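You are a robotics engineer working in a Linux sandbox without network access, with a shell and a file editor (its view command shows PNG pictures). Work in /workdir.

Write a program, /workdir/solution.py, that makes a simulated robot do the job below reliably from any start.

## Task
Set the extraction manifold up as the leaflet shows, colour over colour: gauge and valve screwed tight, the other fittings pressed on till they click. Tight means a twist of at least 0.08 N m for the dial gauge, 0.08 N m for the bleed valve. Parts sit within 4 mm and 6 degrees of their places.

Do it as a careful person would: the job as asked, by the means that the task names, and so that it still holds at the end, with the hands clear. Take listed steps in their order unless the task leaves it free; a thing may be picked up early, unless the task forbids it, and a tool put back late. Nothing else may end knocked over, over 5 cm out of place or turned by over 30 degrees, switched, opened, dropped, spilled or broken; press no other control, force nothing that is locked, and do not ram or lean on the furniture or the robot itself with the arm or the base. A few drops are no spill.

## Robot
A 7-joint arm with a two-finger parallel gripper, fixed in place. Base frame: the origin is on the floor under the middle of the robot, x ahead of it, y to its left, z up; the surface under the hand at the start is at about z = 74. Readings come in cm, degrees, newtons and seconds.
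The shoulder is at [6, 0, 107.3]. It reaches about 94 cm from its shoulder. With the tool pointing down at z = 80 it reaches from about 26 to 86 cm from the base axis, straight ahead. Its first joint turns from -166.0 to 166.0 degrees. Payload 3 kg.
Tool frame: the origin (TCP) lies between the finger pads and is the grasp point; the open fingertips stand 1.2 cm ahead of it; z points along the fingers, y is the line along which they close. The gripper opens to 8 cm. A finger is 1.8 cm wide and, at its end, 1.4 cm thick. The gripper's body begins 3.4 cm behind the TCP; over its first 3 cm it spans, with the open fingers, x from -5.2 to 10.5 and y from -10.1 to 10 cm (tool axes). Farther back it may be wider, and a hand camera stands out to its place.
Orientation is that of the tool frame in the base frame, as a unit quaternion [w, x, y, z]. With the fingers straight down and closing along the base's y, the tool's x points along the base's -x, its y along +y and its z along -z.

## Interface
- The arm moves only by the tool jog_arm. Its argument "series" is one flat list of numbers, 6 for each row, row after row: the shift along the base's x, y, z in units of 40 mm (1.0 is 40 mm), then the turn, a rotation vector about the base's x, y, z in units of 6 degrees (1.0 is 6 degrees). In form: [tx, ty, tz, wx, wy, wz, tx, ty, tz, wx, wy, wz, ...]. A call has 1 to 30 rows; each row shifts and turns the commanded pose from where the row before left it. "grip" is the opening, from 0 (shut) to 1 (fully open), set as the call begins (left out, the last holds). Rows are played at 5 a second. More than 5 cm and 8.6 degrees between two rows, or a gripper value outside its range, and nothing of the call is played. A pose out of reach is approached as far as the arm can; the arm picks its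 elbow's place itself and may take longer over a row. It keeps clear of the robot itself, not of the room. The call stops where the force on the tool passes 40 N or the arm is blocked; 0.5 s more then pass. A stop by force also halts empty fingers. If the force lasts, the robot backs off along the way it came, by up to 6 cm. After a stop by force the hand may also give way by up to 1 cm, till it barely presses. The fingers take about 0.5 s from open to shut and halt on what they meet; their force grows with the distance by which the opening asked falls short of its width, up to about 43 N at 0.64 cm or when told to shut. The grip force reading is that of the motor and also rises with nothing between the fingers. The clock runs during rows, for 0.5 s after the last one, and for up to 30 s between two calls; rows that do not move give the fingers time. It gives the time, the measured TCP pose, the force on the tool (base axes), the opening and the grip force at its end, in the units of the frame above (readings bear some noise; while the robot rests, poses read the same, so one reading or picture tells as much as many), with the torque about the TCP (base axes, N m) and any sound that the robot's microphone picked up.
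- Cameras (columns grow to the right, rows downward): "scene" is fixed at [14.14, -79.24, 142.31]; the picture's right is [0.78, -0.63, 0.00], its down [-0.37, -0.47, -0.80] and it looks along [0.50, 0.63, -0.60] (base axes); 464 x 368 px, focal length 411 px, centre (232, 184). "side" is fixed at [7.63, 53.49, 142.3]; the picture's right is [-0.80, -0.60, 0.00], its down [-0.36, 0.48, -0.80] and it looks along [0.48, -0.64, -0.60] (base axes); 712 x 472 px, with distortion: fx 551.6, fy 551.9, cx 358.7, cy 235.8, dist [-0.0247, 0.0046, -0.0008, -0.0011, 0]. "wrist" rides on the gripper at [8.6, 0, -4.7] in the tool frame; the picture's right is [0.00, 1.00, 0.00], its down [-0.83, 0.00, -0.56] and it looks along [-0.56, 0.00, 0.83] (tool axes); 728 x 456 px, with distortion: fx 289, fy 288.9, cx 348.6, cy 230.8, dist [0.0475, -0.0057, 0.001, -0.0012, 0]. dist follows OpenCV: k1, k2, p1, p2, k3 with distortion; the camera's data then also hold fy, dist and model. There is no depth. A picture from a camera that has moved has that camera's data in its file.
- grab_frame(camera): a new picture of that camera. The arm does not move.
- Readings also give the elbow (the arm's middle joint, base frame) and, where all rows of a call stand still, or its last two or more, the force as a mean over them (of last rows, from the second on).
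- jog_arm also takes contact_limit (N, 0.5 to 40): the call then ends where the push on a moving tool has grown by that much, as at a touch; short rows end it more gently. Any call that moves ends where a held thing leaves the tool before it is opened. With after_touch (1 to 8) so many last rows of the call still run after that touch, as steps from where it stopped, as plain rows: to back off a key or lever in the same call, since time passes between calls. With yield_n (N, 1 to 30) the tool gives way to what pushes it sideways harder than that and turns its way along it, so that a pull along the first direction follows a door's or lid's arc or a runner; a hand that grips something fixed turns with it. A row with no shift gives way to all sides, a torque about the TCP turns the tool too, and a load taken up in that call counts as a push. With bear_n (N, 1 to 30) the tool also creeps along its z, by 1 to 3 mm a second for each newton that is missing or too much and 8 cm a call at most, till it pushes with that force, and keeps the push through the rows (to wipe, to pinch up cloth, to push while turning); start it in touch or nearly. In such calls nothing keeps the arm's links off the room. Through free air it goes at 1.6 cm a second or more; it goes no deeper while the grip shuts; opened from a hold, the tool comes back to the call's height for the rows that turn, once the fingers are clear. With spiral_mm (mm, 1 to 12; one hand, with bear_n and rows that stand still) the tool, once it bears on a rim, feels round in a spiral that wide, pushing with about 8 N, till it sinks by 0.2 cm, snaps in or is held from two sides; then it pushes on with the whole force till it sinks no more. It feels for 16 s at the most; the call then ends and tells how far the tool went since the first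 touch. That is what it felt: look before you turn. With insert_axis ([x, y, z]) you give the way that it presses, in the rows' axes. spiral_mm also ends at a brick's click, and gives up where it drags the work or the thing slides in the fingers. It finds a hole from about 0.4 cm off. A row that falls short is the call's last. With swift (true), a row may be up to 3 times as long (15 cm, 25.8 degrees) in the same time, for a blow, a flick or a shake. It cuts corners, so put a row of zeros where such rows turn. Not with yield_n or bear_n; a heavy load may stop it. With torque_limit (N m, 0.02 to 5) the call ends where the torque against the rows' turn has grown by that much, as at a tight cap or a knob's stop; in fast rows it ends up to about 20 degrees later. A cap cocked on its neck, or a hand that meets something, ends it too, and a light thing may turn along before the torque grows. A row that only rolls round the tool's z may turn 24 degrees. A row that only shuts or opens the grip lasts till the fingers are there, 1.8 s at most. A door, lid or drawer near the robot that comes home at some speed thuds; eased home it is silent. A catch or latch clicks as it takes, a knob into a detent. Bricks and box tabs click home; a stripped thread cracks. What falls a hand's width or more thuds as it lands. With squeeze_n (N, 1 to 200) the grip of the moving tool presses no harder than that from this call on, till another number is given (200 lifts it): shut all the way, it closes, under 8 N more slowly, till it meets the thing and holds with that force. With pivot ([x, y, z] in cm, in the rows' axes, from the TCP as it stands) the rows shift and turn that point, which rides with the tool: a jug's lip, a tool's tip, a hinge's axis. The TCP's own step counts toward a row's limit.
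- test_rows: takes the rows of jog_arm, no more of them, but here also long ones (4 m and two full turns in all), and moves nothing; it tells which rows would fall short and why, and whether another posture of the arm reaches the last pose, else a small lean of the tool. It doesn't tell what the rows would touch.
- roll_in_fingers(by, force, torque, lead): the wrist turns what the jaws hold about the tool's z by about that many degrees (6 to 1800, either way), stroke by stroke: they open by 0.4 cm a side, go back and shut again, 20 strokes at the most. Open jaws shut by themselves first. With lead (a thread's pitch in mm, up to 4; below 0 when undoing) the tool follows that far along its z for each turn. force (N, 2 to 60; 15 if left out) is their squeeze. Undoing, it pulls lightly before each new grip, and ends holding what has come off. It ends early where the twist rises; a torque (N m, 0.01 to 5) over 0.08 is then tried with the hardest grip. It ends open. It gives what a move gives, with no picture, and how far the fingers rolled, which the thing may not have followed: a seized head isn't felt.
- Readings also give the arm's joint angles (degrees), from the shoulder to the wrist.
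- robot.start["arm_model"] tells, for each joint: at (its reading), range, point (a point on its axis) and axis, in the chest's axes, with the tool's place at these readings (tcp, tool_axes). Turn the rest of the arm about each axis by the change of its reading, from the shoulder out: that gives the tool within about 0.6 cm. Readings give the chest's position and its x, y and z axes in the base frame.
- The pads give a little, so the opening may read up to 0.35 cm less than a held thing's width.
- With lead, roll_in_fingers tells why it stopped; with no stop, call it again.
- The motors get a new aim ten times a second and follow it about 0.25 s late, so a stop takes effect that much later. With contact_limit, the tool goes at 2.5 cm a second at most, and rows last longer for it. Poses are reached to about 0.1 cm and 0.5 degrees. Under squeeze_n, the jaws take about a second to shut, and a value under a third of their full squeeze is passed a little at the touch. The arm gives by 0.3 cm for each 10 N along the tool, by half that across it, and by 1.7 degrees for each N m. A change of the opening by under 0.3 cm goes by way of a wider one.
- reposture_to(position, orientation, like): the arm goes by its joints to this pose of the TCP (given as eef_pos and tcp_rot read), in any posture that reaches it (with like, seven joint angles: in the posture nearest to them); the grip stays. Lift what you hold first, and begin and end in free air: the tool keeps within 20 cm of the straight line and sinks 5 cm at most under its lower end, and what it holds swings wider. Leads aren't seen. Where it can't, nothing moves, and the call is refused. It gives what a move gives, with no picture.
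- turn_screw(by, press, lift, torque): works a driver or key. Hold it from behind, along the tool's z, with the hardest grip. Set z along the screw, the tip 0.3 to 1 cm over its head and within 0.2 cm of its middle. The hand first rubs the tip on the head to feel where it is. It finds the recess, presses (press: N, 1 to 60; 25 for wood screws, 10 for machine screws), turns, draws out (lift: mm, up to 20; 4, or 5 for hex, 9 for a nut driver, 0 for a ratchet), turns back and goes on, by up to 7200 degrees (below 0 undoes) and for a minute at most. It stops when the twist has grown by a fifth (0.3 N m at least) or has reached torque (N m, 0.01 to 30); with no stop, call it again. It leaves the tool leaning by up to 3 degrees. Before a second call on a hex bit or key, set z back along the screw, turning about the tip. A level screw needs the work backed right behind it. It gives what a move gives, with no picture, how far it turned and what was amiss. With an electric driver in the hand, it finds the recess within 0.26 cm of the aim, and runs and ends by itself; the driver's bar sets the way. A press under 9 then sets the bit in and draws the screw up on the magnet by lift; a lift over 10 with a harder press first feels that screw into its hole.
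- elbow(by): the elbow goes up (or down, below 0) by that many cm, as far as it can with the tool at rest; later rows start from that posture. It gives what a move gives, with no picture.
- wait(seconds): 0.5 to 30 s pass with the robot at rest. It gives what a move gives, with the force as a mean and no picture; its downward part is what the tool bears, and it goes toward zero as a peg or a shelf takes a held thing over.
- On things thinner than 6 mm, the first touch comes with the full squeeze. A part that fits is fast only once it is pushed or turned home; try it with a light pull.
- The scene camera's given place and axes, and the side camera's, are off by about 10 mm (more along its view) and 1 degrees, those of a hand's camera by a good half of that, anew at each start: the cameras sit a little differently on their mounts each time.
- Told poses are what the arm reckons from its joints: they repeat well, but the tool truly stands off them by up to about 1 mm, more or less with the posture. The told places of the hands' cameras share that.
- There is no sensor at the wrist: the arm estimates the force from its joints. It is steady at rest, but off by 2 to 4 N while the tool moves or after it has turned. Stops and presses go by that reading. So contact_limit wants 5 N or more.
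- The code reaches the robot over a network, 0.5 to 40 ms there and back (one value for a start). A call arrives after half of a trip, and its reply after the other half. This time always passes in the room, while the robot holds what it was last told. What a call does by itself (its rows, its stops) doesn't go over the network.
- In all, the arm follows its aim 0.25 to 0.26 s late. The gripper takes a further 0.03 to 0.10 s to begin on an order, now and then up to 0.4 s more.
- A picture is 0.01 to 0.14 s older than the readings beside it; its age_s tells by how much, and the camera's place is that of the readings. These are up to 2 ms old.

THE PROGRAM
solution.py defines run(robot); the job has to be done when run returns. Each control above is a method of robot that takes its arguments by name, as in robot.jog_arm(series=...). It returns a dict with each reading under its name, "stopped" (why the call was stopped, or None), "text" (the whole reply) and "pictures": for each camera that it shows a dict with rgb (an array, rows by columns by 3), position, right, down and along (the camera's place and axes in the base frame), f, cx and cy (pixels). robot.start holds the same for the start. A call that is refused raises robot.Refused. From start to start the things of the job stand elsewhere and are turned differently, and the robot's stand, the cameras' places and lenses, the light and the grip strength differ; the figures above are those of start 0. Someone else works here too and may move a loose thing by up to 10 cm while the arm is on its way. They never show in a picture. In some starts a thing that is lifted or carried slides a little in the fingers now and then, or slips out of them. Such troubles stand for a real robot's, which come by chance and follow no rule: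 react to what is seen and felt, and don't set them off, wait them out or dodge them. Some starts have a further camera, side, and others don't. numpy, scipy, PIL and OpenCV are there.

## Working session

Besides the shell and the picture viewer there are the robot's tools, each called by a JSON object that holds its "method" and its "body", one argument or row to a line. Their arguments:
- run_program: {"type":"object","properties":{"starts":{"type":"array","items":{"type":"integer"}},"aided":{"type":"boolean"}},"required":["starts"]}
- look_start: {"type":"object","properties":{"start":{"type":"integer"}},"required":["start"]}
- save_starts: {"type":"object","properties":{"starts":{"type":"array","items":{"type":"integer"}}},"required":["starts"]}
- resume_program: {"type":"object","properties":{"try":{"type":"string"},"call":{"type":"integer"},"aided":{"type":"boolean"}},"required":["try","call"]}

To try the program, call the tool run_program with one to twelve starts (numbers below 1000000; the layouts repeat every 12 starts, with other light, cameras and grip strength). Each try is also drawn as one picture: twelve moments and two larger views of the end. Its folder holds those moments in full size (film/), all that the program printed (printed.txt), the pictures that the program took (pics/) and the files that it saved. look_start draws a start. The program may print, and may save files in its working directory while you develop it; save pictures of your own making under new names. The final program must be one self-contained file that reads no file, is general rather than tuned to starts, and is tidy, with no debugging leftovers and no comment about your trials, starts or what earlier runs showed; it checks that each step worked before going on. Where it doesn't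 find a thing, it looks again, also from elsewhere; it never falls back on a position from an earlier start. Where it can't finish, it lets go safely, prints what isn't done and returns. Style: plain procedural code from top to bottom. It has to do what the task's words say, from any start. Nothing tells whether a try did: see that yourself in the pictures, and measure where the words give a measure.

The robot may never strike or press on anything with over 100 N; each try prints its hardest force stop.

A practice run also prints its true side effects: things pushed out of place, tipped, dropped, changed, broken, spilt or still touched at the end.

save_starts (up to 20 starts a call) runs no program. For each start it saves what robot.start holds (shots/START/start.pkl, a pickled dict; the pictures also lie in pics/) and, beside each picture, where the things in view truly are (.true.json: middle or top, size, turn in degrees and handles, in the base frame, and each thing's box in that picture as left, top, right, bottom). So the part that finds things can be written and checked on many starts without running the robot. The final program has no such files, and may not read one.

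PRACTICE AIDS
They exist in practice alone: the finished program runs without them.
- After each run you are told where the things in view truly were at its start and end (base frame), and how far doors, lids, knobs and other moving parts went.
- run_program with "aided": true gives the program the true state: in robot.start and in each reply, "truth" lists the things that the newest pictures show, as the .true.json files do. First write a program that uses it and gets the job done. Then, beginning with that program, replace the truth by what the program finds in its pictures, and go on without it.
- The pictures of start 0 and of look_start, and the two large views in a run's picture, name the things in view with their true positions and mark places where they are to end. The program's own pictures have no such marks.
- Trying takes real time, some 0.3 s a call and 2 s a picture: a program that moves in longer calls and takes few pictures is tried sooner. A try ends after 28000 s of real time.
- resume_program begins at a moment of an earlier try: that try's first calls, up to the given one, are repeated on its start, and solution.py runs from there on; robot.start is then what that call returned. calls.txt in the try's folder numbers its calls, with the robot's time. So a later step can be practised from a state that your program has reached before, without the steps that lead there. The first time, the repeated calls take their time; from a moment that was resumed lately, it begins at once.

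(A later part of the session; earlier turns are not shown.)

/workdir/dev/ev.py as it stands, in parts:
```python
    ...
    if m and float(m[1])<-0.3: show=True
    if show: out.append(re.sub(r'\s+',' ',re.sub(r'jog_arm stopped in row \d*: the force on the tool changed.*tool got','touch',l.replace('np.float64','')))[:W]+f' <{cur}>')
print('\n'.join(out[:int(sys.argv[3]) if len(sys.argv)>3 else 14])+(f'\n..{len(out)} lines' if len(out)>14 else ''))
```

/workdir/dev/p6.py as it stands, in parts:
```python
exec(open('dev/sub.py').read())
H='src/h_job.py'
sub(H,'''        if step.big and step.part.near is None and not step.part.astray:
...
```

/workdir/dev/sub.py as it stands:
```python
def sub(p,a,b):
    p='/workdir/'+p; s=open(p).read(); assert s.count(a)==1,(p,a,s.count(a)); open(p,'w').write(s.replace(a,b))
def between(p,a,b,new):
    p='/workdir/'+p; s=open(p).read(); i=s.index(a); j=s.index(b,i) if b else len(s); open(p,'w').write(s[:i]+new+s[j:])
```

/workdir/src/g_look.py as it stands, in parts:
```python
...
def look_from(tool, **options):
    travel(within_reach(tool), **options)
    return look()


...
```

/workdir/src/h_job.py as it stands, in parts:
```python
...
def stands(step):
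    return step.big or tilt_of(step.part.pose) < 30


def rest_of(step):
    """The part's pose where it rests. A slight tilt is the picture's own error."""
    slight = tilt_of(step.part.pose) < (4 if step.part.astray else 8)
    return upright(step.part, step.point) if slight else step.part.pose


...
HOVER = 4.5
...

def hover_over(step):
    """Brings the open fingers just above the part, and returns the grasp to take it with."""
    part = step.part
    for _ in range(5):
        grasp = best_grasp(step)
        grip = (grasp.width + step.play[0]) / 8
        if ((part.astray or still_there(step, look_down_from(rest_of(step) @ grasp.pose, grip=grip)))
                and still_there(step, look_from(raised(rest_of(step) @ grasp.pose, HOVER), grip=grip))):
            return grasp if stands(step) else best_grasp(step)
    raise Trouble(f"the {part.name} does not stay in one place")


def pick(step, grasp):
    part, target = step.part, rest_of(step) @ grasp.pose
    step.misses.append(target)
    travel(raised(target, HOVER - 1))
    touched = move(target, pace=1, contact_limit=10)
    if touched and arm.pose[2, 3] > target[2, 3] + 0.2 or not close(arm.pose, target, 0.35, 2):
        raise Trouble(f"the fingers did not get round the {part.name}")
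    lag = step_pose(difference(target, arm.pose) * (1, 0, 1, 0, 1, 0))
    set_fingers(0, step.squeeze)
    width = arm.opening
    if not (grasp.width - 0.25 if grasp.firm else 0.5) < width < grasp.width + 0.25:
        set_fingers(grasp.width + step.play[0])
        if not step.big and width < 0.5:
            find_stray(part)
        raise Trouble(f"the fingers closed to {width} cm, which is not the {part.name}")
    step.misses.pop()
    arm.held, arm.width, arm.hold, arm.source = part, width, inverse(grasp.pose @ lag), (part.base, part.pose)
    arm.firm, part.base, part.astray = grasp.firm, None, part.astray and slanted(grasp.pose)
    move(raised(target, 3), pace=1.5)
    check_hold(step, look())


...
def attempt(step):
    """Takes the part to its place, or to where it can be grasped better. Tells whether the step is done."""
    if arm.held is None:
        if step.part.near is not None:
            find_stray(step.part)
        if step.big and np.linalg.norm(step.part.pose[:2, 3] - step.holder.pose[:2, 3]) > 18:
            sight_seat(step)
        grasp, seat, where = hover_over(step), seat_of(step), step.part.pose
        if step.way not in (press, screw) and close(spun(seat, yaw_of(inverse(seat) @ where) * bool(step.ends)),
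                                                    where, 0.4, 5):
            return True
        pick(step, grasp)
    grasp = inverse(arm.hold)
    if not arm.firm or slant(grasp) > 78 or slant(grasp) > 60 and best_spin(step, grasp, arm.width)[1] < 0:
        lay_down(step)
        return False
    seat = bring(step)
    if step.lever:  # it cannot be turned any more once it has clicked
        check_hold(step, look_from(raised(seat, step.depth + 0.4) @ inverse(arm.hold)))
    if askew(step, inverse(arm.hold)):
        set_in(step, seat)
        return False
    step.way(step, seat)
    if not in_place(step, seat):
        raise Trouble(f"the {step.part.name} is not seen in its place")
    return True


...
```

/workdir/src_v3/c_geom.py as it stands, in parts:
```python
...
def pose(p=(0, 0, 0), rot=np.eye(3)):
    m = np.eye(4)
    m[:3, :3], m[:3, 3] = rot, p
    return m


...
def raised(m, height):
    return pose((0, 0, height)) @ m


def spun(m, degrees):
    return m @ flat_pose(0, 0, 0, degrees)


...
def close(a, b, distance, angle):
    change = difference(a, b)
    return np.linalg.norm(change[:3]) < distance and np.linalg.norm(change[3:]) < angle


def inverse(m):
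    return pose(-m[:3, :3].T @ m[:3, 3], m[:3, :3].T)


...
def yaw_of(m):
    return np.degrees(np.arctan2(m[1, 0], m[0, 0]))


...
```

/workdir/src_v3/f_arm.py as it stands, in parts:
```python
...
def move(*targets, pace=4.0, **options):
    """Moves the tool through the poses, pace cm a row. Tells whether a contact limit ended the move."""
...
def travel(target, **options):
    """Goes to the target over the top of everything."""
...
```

```bash
cd /workdir; cat > dev/p7.py <<'EOF'
exec(open('dev/sub.py').read())
H='src/h_job.py'
sub(H,'''def hover_over(step):''','''def short_of(step, grasp, distance):
    """The tool pose so far short of the grasp: along the part's axis, or above it if it lies."""
    rest = rest_of(step)
    return pose(distance * rest[:3, 2] if stands(step) else (0, 0, distance)) @ rest @ grasp.pose


def hover_over(step):''')
sub(H,'look_from(raised(rest_of(step) @ grasp.pose, HOVER), grip=grip)','look_from(short_of(step, grasp, HOVER), grip=grip)')
sub(H,'''    part, target = step.part, rest_of(step) @ grasp.pose
    step.misses.append(target)
    travel(raised(target, HOVER - 1))''','''    part, target, clear = step.part, rest_of(step) @ grasp.pose, short_of(step, grasp, 3)
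    step.misses.append(target)
    travel(short_of(step, grasp, HOVER - 1))''')
sub(H,'''    move(raised(target, 3), pace=1.5)
''','''    move(clear, pace=1.5)
''')
sub(H,'''        if step.way not in (press, screw) and close(spun(seat, yaw_of(inverse(seat) @ where) * bool(step.ends)),
                                                    where, 0.4, 5):
            return True''','''        if step.big and close(seat, where, 0.25, 1.2):
            return True
        if step.way is drop_in and close(spun(seat, yaw_of(inverse(seat) @ where)), where, 0.4, 5):
            return True''')
EOF
python3 dev/p7.py; cat dev/t39.py; for k in 24 25 26 27; do echo "== $k"; grep -e DROP -e likeliest -e ' \* picked' -e inspected -e ' ! ' -e SKIP -e 'not in_place' runs/025_start$k/log.txt | grep -v -e slipped -e gasket | sed -e 's/np.float64//g' -e 's/  */ /g' -e 's/ \* / /' -e 's/the fingers did not get round the/round/' | cut -c1-135 | uniq -f1 | head -17; done
```

```text
import sys,time; sys.path.insert(0,'dev')
from lib import *
def redo(run,name,ns,point,S=None):
    S=S or states(run); views=[]; A=[]; b=np.zeros(3); point=np.array(point,float)
    for n in ns:
        v,T,tr=restore(run,n,S); p=T[name]; p.pose=None; p.astray=True; views.append(v)
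        ms=stray_marks(p,v,flat_pose(30,40,74)); m=min(ms,key=lambda m:np.linalg.norm(m-point)); print('  marks',np.round(ms,1).tolist())
        A.append(m)
    t0=time.time(); import lib; keep={}; _l=lib.likeliest
    def spy(*a): keep['r']=_l(*a); return keep['r']
    lib.likeliest=spy; identified(p,views,A); lib.likeliest=_l; w,s=keep['r']; t1=time.time()
    print(name,apply(w,(0,0,p.solids[:,4].max()/2)).round(1),round(tilt_of(w)),round(np.degrees(np.arctan2(w[1,2],w[0,2]))),round(s,2),[(t['centre'],t['yaw'],t['tilt']) for t in tr.get('stopper' if 'stopper' in name else name,[])],round(t1-t0,1))
    p.pose=w; st=STEPS[name]; g=best_grasp(st); tool=rest_of(st)@g.pose
    print('  grasp firm',g.firm,'w',round(g.width,2),'slant',round(slant(g.pose)),'lean',round(180-tilt_of(tool)),'head',round(heading(tool)),'at',g.pose[:3,3].round(1),'merit',round(merit_of(st,g),2),round(time.time()-t1,1))
    return views,p
if __name__=='__main__':
    run='024_start12'; S=states(run); ks=list(S); prev=lambda n:(ks[ks.index(n)-1],n)
    for name,n,pt in (('gauge',219,(56,-35,77)),('valve',628,(64,-14,88)),('valve',649,(44,8,75)),('nipple',705,(59,-47,75)),('nipple',727,(44,8,75)),('left stopper',772,(39,-43,75)),('left stopper',794,(43,8,75)),('red stopcock',839,(44,-35,75))):
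        redo(run,name,prev(n),pt,S)
== 24
[72|116] DROP green tube 18
[81|130] inspected fit green tube 0.05 d [-0.05 -0. -0. 0.52 -2.37 -0. ] err [3.29 1.58 0.76] yaw 71.5 tilt 2.4/90
[81|130] inspected [84. 17. 78.] False
[86|136] inspected fit green tube 0.00 d [ 0.01 -0.02 0. 0.74 0.24 -0. ] err [3.5 1.55 0.92] yaw 71.5 tilt 0.9/90
[86|136] inspected [84. 17. 78.] False
[101|153] ! find_stray green tube the green tube is nowhere to be seen
[108|167] inspected fit green tube 0.01 d [-0.02 -0.01 -0. 0.32 -1.09 -0. ] err [3.42 1.58 0.88] yaw 71.5 tilt 1.2/90
[108|167] inspected [84. 17. 78.] False
[112|173] inspected fit green tube 0.07 d [-0.01 0.03 -0.01 -1.51 -0.69 -0. ] err [3.46 1.72 0.95] yaw 71.5 tilt 1.5/90
[112|173] inspected [84. 9. 82.] False
[115|176] inspected fit green tube 0.01 d [ 0.05 -0. 0.03 -0.22 2.21 0. ] err [3.68 1.62 1.14] yaw 71.5 tilt 2.2/90
[115|176] inspected [84. 17. 78.] False
[130|195] ! find_stray green tube the green tube is nowhere to be seen
[130|195] ! mount green tube the green tube could not be put in its place
[130|195] SKIP green tube
[159|237] DROP yellow tube 18
[181|258] ! find_stray yellow tube the yellow tube is nowhere to be seen
== 25
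[72|121] DROP green tube 18
[94|144] ! find_stray green tube the green tube is nowhere to be seen
[114|166] ! mount green tube the green tube could not be put in its place
[114|166] SKIP green tube
[124|181] DROP blue tube 9
[136|193] inspected [92. 26. 74.] False
[146|204] ! find_stray blue tube the blue tube is nowhere to be seen
[150|211] inspected [91. 27. 75.] False
[156|216] inspected [92. 26. 74.] False
[166|226] ! find_stray blue tube the blue tube is nowhere to be seen
[166|226] ! mount blue tube the blue tube could not be put in its place
[166|226] SKIP blue tube
[356|683] DROP red stopcock 6
[365|697] inspected fit red stopcock 0.00 d [-0.06 -0. 0.01 -0.02 -0.71 -0.23] err [-1.17 4.13 1.29] yaw -25.9 tilt 0.9/180
[368|705] inspected fit red stopcock 0.00 d [ 0. 0. 0. -0.01 0.01 0. ] err [-1.08 4.13 1.27] yaw -25.7 tilt 0.7/180
[368|705] likeliest [ 47.4 -32.9 76. ] tilt 155 bear -4 sup 0.2 true ([47.3, -32.7, 75.9], -75.0, 180) cpu 8.4
[368|705] inspected [ 48. -32. 75.] False
== 26
[53|88] DROP red tube 13
[61|102] inspected fit red tube 0.00 d [ 0. 0.02 -0.01 -0.94 0.08 0. ] err [-1.72 0.29 -1.45] yaw 4.7 tilt 1.3/29
[61|102] inspected [89. 7. 75.] False
[66|109] inspected fit red tube 0.07 d [-0.04 0.06 0.01 -1.5 -1.19 0. ] err [-1.89 0.39 -1.39] yaw 4.8 tilt 2.2/29
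[70|114] inspected fit red tube 0.06 d [ 0.07 -0.01 -0.02 0.66 3.02 0. ] err [-1.36 0.1 -1.55] yaw 4.7 tilt 3.0/29
[70|114] likeliest [81.4 9.4 81.5] tilt 91 bear -17 sup 0.2 true ([83.9, 9.3, 80.4], -89.0, 29) cpu 4.3
[70|114] inspected [84. 10. 78.] False
[74|122] inspected fit red tube 0.02 d [-0. -0. 0. 0.18 -0.08 0. ] err [-1.74 0.16 -1.44] yaw 4.7 tilt 0.2/29
[74|122] inspected [89. 7. 75.] False
[86|135] ! find_stray red tube the red tube is nowhere to be seen
[92|150] inspected fit red tube 0.04 d [ 0.03 0.02 -0.02 -1.28 1.5 -0. ] err [-1.57 0.34 -1.49] yaw 4.8 tilt 2.1/29
[92|150] inspected [89. 7. 75.] False
[97|157] inspected fit red tube 0.04 d [-0. 0.01 0.01 0.9 0.31 -0. ] err [-1.72 0.1 -1.44] yaw 4.8 tilt 0.6/29
[101|162] inspected fit red tube 0.01 d [ 0.06 -0.01 -0.02 0.45 2.84 0. ] err [-1.4 0.13 -1.54] yaw 4.8 tilt 2.7/29
[101|162] likeliest [85. 8.4 79.8] tilt 20 bear -135 sup 0.34 true ([83.9, 9.3, 80.4], -89.0, 29) cpu 4.4
[108|178] ! pick red tube the fingers closed to 1.84 cm, which is not the red tube
[120|196] ! bring red tube the hand met something on its way
== 27
[53|90] DROP red tube 18
[59|97] inspected [91. 19. 75.] False
[61|99] inspected [90. 20. 75.] False
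[75|113] ! find_stray red tube the red tube is nowhere to be seen
[79|121] inspected [91. 19. 75.] False
[81|123] inspected [90. 21. 75.] False
[95|137] ! find_stray red tube the red tube is nowhere to be seen
[95|137] ! mount red tube the red tube could not be put in its place
[95|137] SKIP red tube
[105|151] DROP green tube 9
[114|167] inspected fit green tube 0.01 d [-0. -0.01 0. 0.24 -0.03 0. ] err [-5.35 0.14 4.04] yaw 160.7 tilt 0.1/90
[114|167] inspected [87. 6. 75.] False
[119|176] inspected fit green tube 0.02 d [-0. -0. 0. 0.09 -0.02 0. ] err [-5.35 0.15 4.04] yaw 160.7 tilt 0.1/90
[119|176] inspected [87. 6. 75.] False
[134|194] ! find_stray green tube the green tube is nowhere to be seen
[141|211] inspected fit green tube 0.01 d [-0. 0.02 -0. -0.51 -0.1 0. ] err [-5.34 0.2 4.08] yaw 160.7 tilt 0.8/90
[141|211] inspected [87. 6. 75.] False
```

```bash
cd /workdir; wc -l src/*.py; cat dev/mk.sh; ls runs | tail -30
```

```text
   15 src/a_head.py
   85 src/b_models.py
  114 src/c_geom.py
  215 src/d_fit.py
   98 src/e_search.py
  165 src/f_arm.py
  194 src/g_look.py
  234 src/g_stray.py
  560 src/h_job.py
 1680 total
#!/bin/bash
cd /workdir; cat src/*.py "$@" > solution.py
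022_start22
022_start23
023_start12
024_start12
025_start24
025_start25
025_start26
025_start27
025_start28
025_start29
026_start12
026_start13
026_start14
026_start15
026_start16
026_start17
026_start18
026_start19
026_start20
026_start21
026_start22
026_start23
027_start14
027_start15
027_start16
027_start17
027_start18
027_start20
027_start21
027_start23
```

```bash
cd /workdir; cat src/a_head.py src/b_models.py src/c_geom.py
```

```text
"""Sets up the extraction manifold as its leaflet shows.

Lengths are in cm and angles in degrees. Every thing is described by a few boxes and
upright cylinders, whose outlines are fitted to the pictures of the wrist camera.
"""
from itertools import chain, product
from types import SimpleNamespace as Record

import cv2
import numpy as np
from scipy.linalg import block_diag
from scipy.ndimage import distance_transform_edt
from scipy.optimize import linear_sum_assignment
from scipy.spatial.transform import Rotation

# ---------------------------------------------------------------- what the things look like

PAINT = dict(table=(92, 97, 100), white=(185, 185, 176), red=(160, 36, 32), yellow=(160, 130, 22),
             green=(32, 110, 55), blue=(40, 82, 165), brass=(125, 90, 18), grey=(105, 110, 116),
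             black=(36, 36, 37), shade=(60, 62, 58), steel=(112, 114, 118), tray=(106, 111, 116),
             label=(170, 145, 25), colour=(100, 100, 70), vague=(0, 0, 0), glass=(0, 0, 0))
PAINTS = list(PAINT)  # glass hides nothing; edges that border on something vague are not used
RGB = np.array(list(PAINT.values()), float)
COLOURS = ("red", "yellow", "green", "blue")


def box(x, y, z0, z1, length, width, paint, fit=1):
    """An upright box. With fit=0 it hides things and is in the way, but its edges are not looked for."""
    return [0, x, y, z0, z1, length / 2, width / 2, PAINTS.index(paint), fit]


def rod(x, y, z0, z1, diameter, paint, fit=1):
    return [1, x, y, z0, z1, diameter / 2, diameter / 2, PAINTS.index(paint), fit]


def spot(x, y, z, diameter, paint, fit=1):
    return rod(x, y, z, z + 0.01, diameter, paint, fit)


def frame(z0, z1, length, width, bar, paint, fit=1):
    return ([box(0, j * (width - bar) / 2, z0, z1, length, bar, paint, fit) for j in (-1, 1)]
            + [box(i * (length - bar) / 2, 0, z0, z1, bar, width - 2 * bar, paint, fit) for i in (-1, 1)])


# A thing's x runs along its length, to the right as the leaflet shows it; y points to its back.
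ROW_Y = -2.0
ROW_X = dict(zip(COLOURS, (-4.8, -1.6, 1.6, 4.8)))
CORNERS = ((-1, -1), (1, -1), (1, 1), (-1, 1))

TANK = frame(0, 11.4, 21.0, 10.5, 0.85, "glass", 0) + [box(5.5, -5.26, 1.8, 3.0, 6.95, 0.02, "label")]
TANK += [spot(8.8 * i, 3.6 * j, 0.04, 1.44, "black") for i, j in CORNERS]

RACK = [box(0, 0, 0, 0.3, 18.7, 8.2, "white"), box(0, -0.08, 4.2, 4.65, 16.0, 7.0, "white"),
        box(0, -2, 0.4, 1.1, 13.0, 2.8, "white", 0), box(0, 1.35, 4.65, 9.75, 4.4, 0.9, "white", 0)]
RACK += [rod(7.3 * i, 2.8 * j, 0.4, 4.2, 0.8, "white", 0) for i, j in CORNERS]
RACK += [spot(x, -0.38, 4.68, 0.95, c) for c, x in ROW_X.items()]
RACK += [spot(x, ROW_Y, 4.65, 1.75, "shade") for x in ROW_X.values()]

GASKET = frame(0.6, 1.05, 21.8, 11.3, 1.3, "black") + frame(0, 0.6, 21.8, 11.3, 0.3, "black")
LYING_GASKET = GASKET[:4] + frame(0, 0.6, 21.8, 11.3, 0.3, "black", 0) + frame(0, 0.01, 22.3, 11.8, 1.75, "vague", 0)

LID = [box(0, 0, 2.65, 3.77, 21.38, 10.88, "white"), box(-1.1, 1.0, 3.8, 6.0, 3.2, 1.0, "white", 0)]
LID += [rod(8.9 * i, 3.65 * j, 0, 2.6, 0.9, "white", 0) for i, j in CORNERS]
LID += [spot(x, -4.2, 3.81, 0.95, c) for c, x in ROW_X.items()]
LID += [rod(x, ROW_Y, 3.8, 4.6, 1.41, c) for c, x in ROW_X.items()]
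LID += [rod(x, ROW_Y, 3.8, 4.6, 1.41, "grey") for x in (-8.0, 8.0)]
LID += [rod(-7.2, 2.8, 3.8, 4.6, 1.85, "brass"), rod(3.4, 2.8, 3.8, 4.6, 1.65, "brass"),
        rod(8.4, 2.8, 3.8, 4.6, 1.55, "brass")]

TRAY = [box(0, 0, 0, 2.0, 21.6, 10.0, "tray"), box(0, 0, 0, 0.01, 22.1, 10.5, "vague", 0)]
TRAY += [spot(x, -2.7, 2.0, 0.5, "black") for x in (-8.8, -4.4, 0, 4.4, 8.8)]
TRAY += [spot(x, 2.7, 2.0, width, "black") for x, width in ((-7.8, 1.0), (0, 0.8), (4.4, 0.7), (8.8, 0.5))]
STAND = [box(0, 0, 0, 3.1, 18.05, 9.05, "tray"), box(0, 0, 0, 0.01, 18.55, 9.55, "vague", 0)]
STAND += [spot(x, y, 3.1, 1.75, "black") for x in (-6.6, -2.2, 2.2, 6.6) for y in (-2.4, 2.4)]
LEAFLET = [box(0, 0.1, 0, 30.0, 42.0, 0.2, "white")]
LEAFLET_LEAN = 28

# The small parts have their origin at their lower tip.
GAUGE = [rod(0, 0, 0, 1.8, 1.0, "brass", 0), rod(0, 0, 1.77, 3.75, 4.07, "black"), spot(0, 0, 3.8, 3.7, "white")]
VALVE = [rod(0, 0, 0, 0.8, 0.7, "brass", 0), rod(0, 0, 0.8, 2.1, 1.25, "brass"), rod(0, 0, 2.1, 3.3, 2.4, "brass")]
NIPPLE = [rod(0, 0, 0, 0.7, 0.55, "brass"), rod(0, 0, 0.7, 2.1, 1.4, "steel"), rod(0, 0, 2.1, 4.3, 0.8, "steel")]
STOPPER = [rod(0, 0, 0, 0.7, 0.4, "black"), rod(0, 0, 0.7, 2.3, 1.22, "black")]


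def stopcock(colour):
    plug = [box(0, -0.22, 1.98 - h, 1.98 + h, width, 1.88, colour, 0) for width, h in ((0.82, 0.22), (0.5, 0.4))]
    return [rod(0, 0, 0, 0.7, 0.4, "steel", 0), rod(0, 0, 0.7, 2.98, 1.15, "steel", 0),
            rod(0, 0, 2.98, 3.79, 1.18, colour), box(0, -1.4, 1.02, 2.95, 0.4, 0.55, colour)] + plug


def tube(colour):
    return [rod(0, 0, 6.32, 7.92, 1.6, colour), spot(0, 0, 7.92, 1.6, "shade", 0),
            rod(0, 0, 0, 8.6, 1.6, "glass", 0), spot(0, 0, 4.4, 2.2, "vague", 0)]


def cartridge(colour):
    return [rod(0, 0, 0, 0.8, 0.4, "white"), rod(0, 0, 0.8, 4.57, 1.5, "white"), rod(0, 0, 4.57, 6.14, 1.5, colour),
            rod(0, 0, 6.14, 6.8, 1.5, "white"), rod(0, 0, 6.8, 7.0, 2.1, "white")]


# ---------------------------------------------------------------- poses and cameras

DOWN = np.diag([-1.0, 1.0, -1.0])


def turn(axis, degrees):
    return Rotation.from_euler(axis, degrees, degrees=True).as_matrix()


def pose(p=(0, 0, 0), rot=np.eye(3)):
    m = np.eye(4)
    m[:3, :3], m[:3, 3] = rot, p
    return m


def flat_pose(x, y, z, yaw=0.0):
    return pose((x, y, z), turn("z", yaw))


def raised(m, height):
    return pose((0, 0, height)) @ m


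def spun(m, degrees):
    return m @ flat_pose(0, 0, 0, degrees)


def step_pose(six):
    return pose(six[:3], Rotation.from_rotvec(six[3:], degrees=True).as_matrix())


def difference(a, b):
    """Shift and turn that lead from pose a to pose b, in a's axes."""
    m = inverse(a) @ b
    return np.r_[m[:3, 3], Rotation.from_matrix(m[:3, :3]).as_rotvec(degrees=True)]


def close(a, b, distance, angle):
    change = difference(a, b)
    return np.linalg.norm(change[:3]) < distance and np.linalg.norm(change[3:]) < angle


def inverse(m):
    return pose(-m[:3, :3].T @ m[:3, 3], m[:3, :3].T)


def apply(m, points):
    return np.asarray(points, float) @ m[:3, :3].T + m[:3, 3]


def yaw_of(m):
    return np.degrees(np.arctan2(m[1, 0], m[0, 0]))


def tilt_of(m):
    return np.degrees(np.arccos(np.clip(m[2, 2], -1, 1)))


def wrap(degrees):
    return (degrees + 180) % 360 - 180


def project(view, points):
    """Pixels of points that are given in the camera's axes."""
    depth = np.maximum(points[..., 2], 0.5)
    x, y = np.clip(points[..., 0] / depth, -1.8, 1.8), np.clip(points[..., 1] / depth, -1.8, 1.8)
    k1, k2, p1, p2, k3 = view.dist
    r2 = x * x + y * y
    scale = 1 + r2 * (k1 + r2 * (k2 + r2 * k3))
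    u = x * scale + 2 * p1 * x * y + p2 * (r2 + 2 * x * x)
    v = y * scale + 2 * p2 * x * y + p1 * (r2 + 2 * y * y)
    return np.stack([u * view.focal[0] + view.centre[0], v * view.focal[1] + view.centre[1]], -1)


def sample(image, pixels):
    pixels = pixels.astype(np.float32)
    return cv2.remap(image, pixels[..., 0], pixels[..., 1], cv2.INTER_LINEAR, borderMode=cv2.BORDER_CONSTANT)


# The wrist camera as its place in the tool's frame is told; rig holds what the calibration adds.
TOLD_MOUNT = pose((8.58, 0.02, -4.68), turn("y", -34.25) @ turn("z", 90))
rig = Record(correction=np.eye(4), gain=None)


def make_view(picture, opening):
    """A picture with its camera's data, toned so that the bench always has the same grey."""
    axes = Rotation.from_matrix(np.c_[picture["right"], picture["down"], picture["along"]]).as_matrix()
    image = cv2.GaussianBlur(picture["rgb"].astype(np.float32), (0, 0), 0.7)
    if rig.gain is None:
        rig.gain = (RGB[0] / np.median(image[:len(image) * 2 // 3], (0, 1))).astype(np.float32)
    return Record(image=image * rig.gain, told=pose(picture["position"], axes), offset=np.eye(4), opening=opening,
                  focal=(picture["f"], picture.get("fy", picture["f"])), centre=(picture["cx"], picture["cy"]),
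                  dist=np.array(picture.get("dist", np.zeros(5)), float))


def camera_of(view):
    return view.told @ rig.correction @ view.offset


def tool_of(view):
    return view.told @ inverse(TOLD_MOUNT)


def pixels_of(view, points):
    return project(view, apply(inverse(camera_of(view)), points))


def rays_of(view, pixels):
    lens = np.array([[view.focal[0], 0, view.centre[0]], [0, view.focal[1], view.centre[1]], [0, 0, 1]])
    flat = cv2.undistortPoints(np.reshape(pixels, (-1, 1, 2)).astype(float), lens, view.dist)[:, 0]
    rays = np.c_[flat, np.ones(len(flat))] @ camera_of(view)[:3, :3].T
    return rays / np.linalg.norm(rays, axis=1, keepdims=True)
```

```bash
cd /workdir; cat src/g_stray.py
```

```text
# ---------------------------------------------------------------- finding a part that has fallen

ASTRAY = (0.15, 0.15, 0.15, 3, 3, 3)
ALIKE = dict(brass={"yellow", "label"}, yellow={"brass", "label"}, black={"shade"})


def bare(part, where, slack=ASTRAY):
    """The part as it shows when nothing holds it: a small one with all its edges. Glass glints like steel."""
    if part.big:
        return make_thing(part.name, part.solids, where, slack)
    solids = part.solids[~np.isin(part.solids[:, 7], [PAINTS.index("shade"), PAINTS.index("vague")])]
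    glass = solids[:, 7] == PAINTS.index("glass")
    solids[glass, 5:7] -= 0.02
    solids[glass, 7], solids[:, 8] = PAINTS.index("steel"), 1
    return make_thing(part.name, solids, where, slack)


def skin_of(part):
    """Points all over the part, in its own frame."""
    points = []
    for is_rod, x, y, z0, z1, hx, hy, _, _ in bare(part, None).solids:
        angles = np.radians(range(0, 360, 30))
        ring = np.c_[np.cos(angles), np.sin(angles)] if is_rod else np.array(CORNERS)
        points += [(x + i * hx, y + j * hy, z) for i, j in ring for z in np.linspace(z0, z1, int((z1 - z0) / 0.4) + 2)]
    return np.array(points)


def marked_middle(part):
    """The middle and the size of what bears the part's mark."""
    s = part.solids[part.solids[:, 7] == PAINTS.index(part.marks[0])]
    areas = np.maximum((s[:, 5] + s[:, 6]) * (s[:, 4] - s[:, 3]), 2 * s[:, 5] * s[:, 6])
    return np.average(np.c_[s[:, 1:3], s[:, 3:5].mean(1)], 0, areas), areas.sum()


def behind(part, view, rays):
    """How far the rays go till they meet the fingers, the bench or anything but the part, and what paint that has."""
    eye = camera_of(view)[:3, 3]
    depth, paints, _ = cast([fingers_in(view)] + others(part), eye, rays)
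    return np.minimum(depth, (world.level - eye[2]) / np.minimum(rays[:, 2], -1e-3)), paints


def mark_likeness(part, view, paint):
    """Black, white and steel also stand out from what lies round them, which a soft shadow or sheen does not."""
    grey = np.clip(view.image.mean(2) + 10, 1, 255)
    ratio = grey / (np.median(grey) if part.big else cv2.medianBlur(grey.astype(np.uint8), 151))
    if paint == "white" and part.big:  # some of its faces are always in the shade
        return ramp(ratio, 1.03, 1.25)
    if paint == "steel":
        return 0.5 * likeness(view, paint) + 0.5 * (ramp(ratio, 1.05, 1.25) + ramp(ratio, 0.75, 0.6))
    return likeness(view, paint) * dict(black=ramp(ratio, 0.78, 0.48), white=ramp(ratio, 1.1, 1.4)).get(paint, 1)


def stray_marks(part, view, last):
    """Points where the picture shows the paints that mark the part, and nothing else that is known has them.
    The part's outline near its last pose counts as a mark too."""
    leaflet = [thing for thing in others() if thing.name == "leaflet"]
    marked = np.zeros(view.image.shape[:2], np.uint8)
    for paint in part.marks:
        free = uncovered(view, others(part), ALIKE.get(paint, set()) | {paint})
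        free = cv2.erode(free * uncovered(view, leaflet + [fingers_in(view)]), np.ones((3, 3)))
        marked[mark_likeness(part, view, paint) * free > 0.55] = 1
    points, eye, (middle, area) = [], camera_of(view)[:3, 3], marked_middle(part)
    thin, apart = (np.ones((max(2, round(size * view.focal[0] / (eye[2] - world.level))),) * 2)
                   for size in (min(0.75, 0.25 * np.sqrt(area)), 0.9))
    marked = cv2.morphologyEx(cv2.morphologyEx(marked, cv2.MORPH_CLOSE, np.ones((3, 3))), cv2.MORPH_OPEN, thin)
    count, labels = cv2.connectedComponents(cv2.dilate(marked, apart))
    for label in range(1, count):
        pixels = np.argwhere((labels == label) & (marked > 0))[:, ::-1]
        ray = rays_of(view, pixels.mean(0))
        depth = behind(part, view, ray)[0][0] - 0.8
        point, scale = eye + ray[0] * depth, depth / view.focal[0]
        share, extent = len(pixels) * scale ** 2 / area, np.linalg.norm(pixels.std(0)) * scale
        fitting = 0.12 < share < (9 if part.big else 4) and (5 < extent < 16 if area > 30 else extent < 2.2)
        if fitting and 5 < depth < 70 and 25 < point[0] < 97 and -60 < point[1] < 45:
            points.append(point)
    where, support = fitted(part, view, last, ASTRAY)
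    if support > 0.35 and all(np.linalg.norm(point - apply(where, middle)) > 2.5 for point in points):
        points.append(apply(where, middle))
    return points


def patch_of(part, view, point):
    """The rays round the point, how far each goes, and how much its pixel looks like each paint of the part.
    A pixel says nothing for a paint that the thing behind it has too."""
    eye = camera_of(view)[:3, 3]
    size = 1 + np.linalg.norm(corners_of(bare(part, np.eye(4))) - marked_middle(part)[0], axis=2).max()
    steps = np.linspace(-size, size, 90) * view.focal[0] / np.linalg.norm(point - eye)
    pixels = pixels_of(view, point) + np.stack(np.meshgrid(steps, steps), -1)
    rays, looks = rays_of(view, pixels), np.zeros((len(PAINTS), 90 * 90))
    depth, background = behind(part, view, rays)
    for paint in np.unique(bare(part, None).solids[:, 7]).astype(int):
        like = sample(mark_likeness(part, view, PAINTS[paint]), pixels).ravel()
        full = np.median(np.r_[like[like > 0.25], 1]) if PAINTS[paint] in COLOURS else 0.8
        looks[paint] = np.minimum(like / full - 0.5, 0.7 * (background != paint))
    return Record(eye=eye, rays=rays, depth=depth, looks=looks * (size / 45) ** 2)


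def agreement(thing, patches):
    """By how much the area that the thing would cover looks like it."""
    total = 0
    for patch in patches:
        depth, paint, _ = cast([thing], patch.eye, patch.rays)
        covered = np.flatnonzero(depth < patch.depth)
        total += patch.looks[paint[covered], covered].sum()
    return total


def unrest(part, where):
    """How far the part, at this pose, would be from resting on something on both sides of its middle.
    Only an upright part can be sunk in a hole."""
    skin = apply(where, skin_of(part))
    along = (skin - skin.mean(0))[:, :2] @ where[:2, 2]
    gaps = [clearance(skin[side * along > -0.4], part) for side in (-1, 1)]
    return max(*gaps, world.level - skin[:, 2].min(), -min(gaps) * (tilt_of(where) > 30))


def turnings(part, tilt):
    """The ways in which the part may lie at this tilt."""
    bearings = range(-90, 270, 360 if tilt % 180 == 0 else 45 if tilt == 20 else 15)
    if part.big:
        spins = range(0, 360, 10 if tilt == 0 else 15 if tilt == 20 else 30)
    elif part.name.endswith("stopcock"):
        spins = range(0, 360, 15 if tilt % 180 == 0 else 45 if tilt == 20 else 180)
    else:
        spins = [0]
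    return [turn("z", bearing) @ turn("y", tilt) @ turn("z", spin) for bearing, spin in product(bearings, spins)]


def likeliest(part, views, points):
    """The pose, turned any way, that suits the pictures best with the part's mark near one of the points,
    and its support."""
    patches, middle = [patch_of(part, view, points[0]) for view in views], marked_middle(part)[0]

    def merit(where):
        return agreement(bare(part, where), patches)

    guesses, results = [], []
    for tilt in (0, 20, 45, 68) if part.big else (0, 20, 45, 68, 90, 115, 140, 180):
        poses = (pose(point, rot) @ pose(-middle) for point, rot in product(points, turnings(part, tilt)))
        guesses += sorted(poses, key=merit)[-3 if tilt == 90 or part.big else -2:]
    motions = np.diag([1, 1, 1, 6, 6, 6]) if part.big else 0.4 * np.eye(6)[:3]
    for where in guesses:
        for size, motion in product((2, 1, 1, 0.5, 0.5) if part.big else (1, 1, 0.5), motions):
            steps = (pose(middle) @ step_pose(k * motion) @ pose(-middle) for k in (0, size, -size))
            where = max((where @ step for step in steps), key=merit)
        trial = bare(part, where, (0.3, 0.3, 0.3, 10, 10, 10))
        support = sum(map(support_of, fit([trial], views, others(part)))) / len(views)
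        rating = merit(trial.pose) * (0.5 + support)
        results.append((rating if part.big else rating / (1 + (unrest(part, trial.pose) / 0.6) ** 2),
                        support, trial.pose))
    _, support, where = max(results, key=lambda result: result[0])
    return where, support


def lever_pose(part, view, spins, slides=(0,)):
    """The pose of a stopcock, turned about its axis, that suits the coloured areas of the picture best."""
    patch = patch_of(part, view, apply(part.pose, marked_middle(part)[0]))
    patch.looks[PAINTS.index("steel")] = 0

    def merit(where):
        return agreement(bare(part, where), [patch])

    where = max((part.pose @ flat_pose(0, 0, -slide, spin) for slide in slides for spin in spins), key=merit)
    sideways = camera_of(view)[:3, 0]
    for size in 1, 1, 0.5, 0.5, 0.25:
        where = max((where @ pose((0, 0, 0.15 * k)) for k in (0, size, -size)), key=merit)
        where = max((pose(0.1 * k * sideways) @ where for k in (0, size, -size)), key=merit)
        where = max((spun(where, 8 * k) for k in (0, size, -size)), key=merit)
    return where


def viewpoints(part, point):
    """Tool poses all round from which the camera has the point in sight, each as near as there is room."""
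    tools = []
    for yaw in range(-210, 120, 30):
        for distance, lean in ((38, -20),) if part.big else ((16, -10), (22, -15), (29, -20), (36, -20)):
            tool = flat_pose(*point) @ aimed_at((0, 0, 0), yaw, lean, distance)
            eye = (tool @ TOLD_MOUNT)[:3, 3]
            in_sight = cast(others(part), eye, (point - eye)[None] / distance)[0][0] > distance - 0.5
            if in_sight and room_at(tool, 8, part) > 1.5:
                tools.append((distance + abs(heading(tool) - heading(arm.aim)) / 30, tool))
                break
    return [tool for _, tool in sorted(tools, key=lambda entry: entry[0])]


def identified(part, views, marks):
    """Tells whether two pictures show the part at their marks, and notes its pose."""
    rays = [rays_of(view, pixels_of(view, mark))[0] for view, mark in zip(views, marks)]
    across = [np.eye(3) - np.outer(ray, ray) for ray in rays]
    crossing = np.linalg.solve(sum(across), sum(m @ mark for m, mark in zip(across, marks)))
    middle = np.mean(marks, 0)
    points = [crossing, middle] if 0.3 < crossing[2] - middle[2] < 8 else [middle]
    where, support = likeliest(part, views, [crossing] if part.big else points)
    if part.name == "gasket" and yaw_of(where) > 0:  # it is the same both ways round
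        where = spun(where, 180)
    part.pose = where if support > 0.3 else None
    return part.pose is not None


def inspected(part, point, last):
    """Looks closely at a mark from two sides. Tells whether it is the part."""
    views, marks = [], []
    for tool in viewpoints(part, point):
        if views and abs(wrap(heading(tool) - heading(tool_of(views[0])))) < 75:
            continue
        view = look_from(tool, grip=1)
        found = [mark for mark in stray_marks(part, view, last) if np.linalg.norm(mark - point) < (15 if part.big else 4)]
        if found:
            views.append(view)
            marks.append(min(found, key=lambda mark: np.linalg.norm(mark - point)))
        if len(views) != 1:
            break
    return len(views) == 2 and identified(part, views, marks)


def find_stray(part):
    """Searches round the place where a part was last, and then all over the bench."""
    base, last, astray, tried = part.base, part.pose, part.astray, []
    near = np.r_[last[:2, 3], world.level] if part.near is None else part.near
    part.base, part.pose, part.astray, part.near = None, None, True, None
    aims = (flat_pose(*near) @ aimed_at((0, 0, 0), yaw, -20, 34) for yaw in (-90, 0, -180))
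    try:
        for view in chain((look_down_from(tool, grip=1) for tool in aims), views_round(near)):
            for point in sorted(stray_marks(part, view, last), key=lambda mark: np.linalg.norm(mark - near))[:3]:
                if sum(np.linalg.norm(point - other) < 2.5 for other in tried) < 2:
                    tried.append(point)
                    if inspected(part, point, last):
                        return
    finally:
        if part.pose is None:
            part.base, part.pose, part.astray = base, last, astray
    raise Trouble(f"the {part.name} is nowhere to be seen")
```

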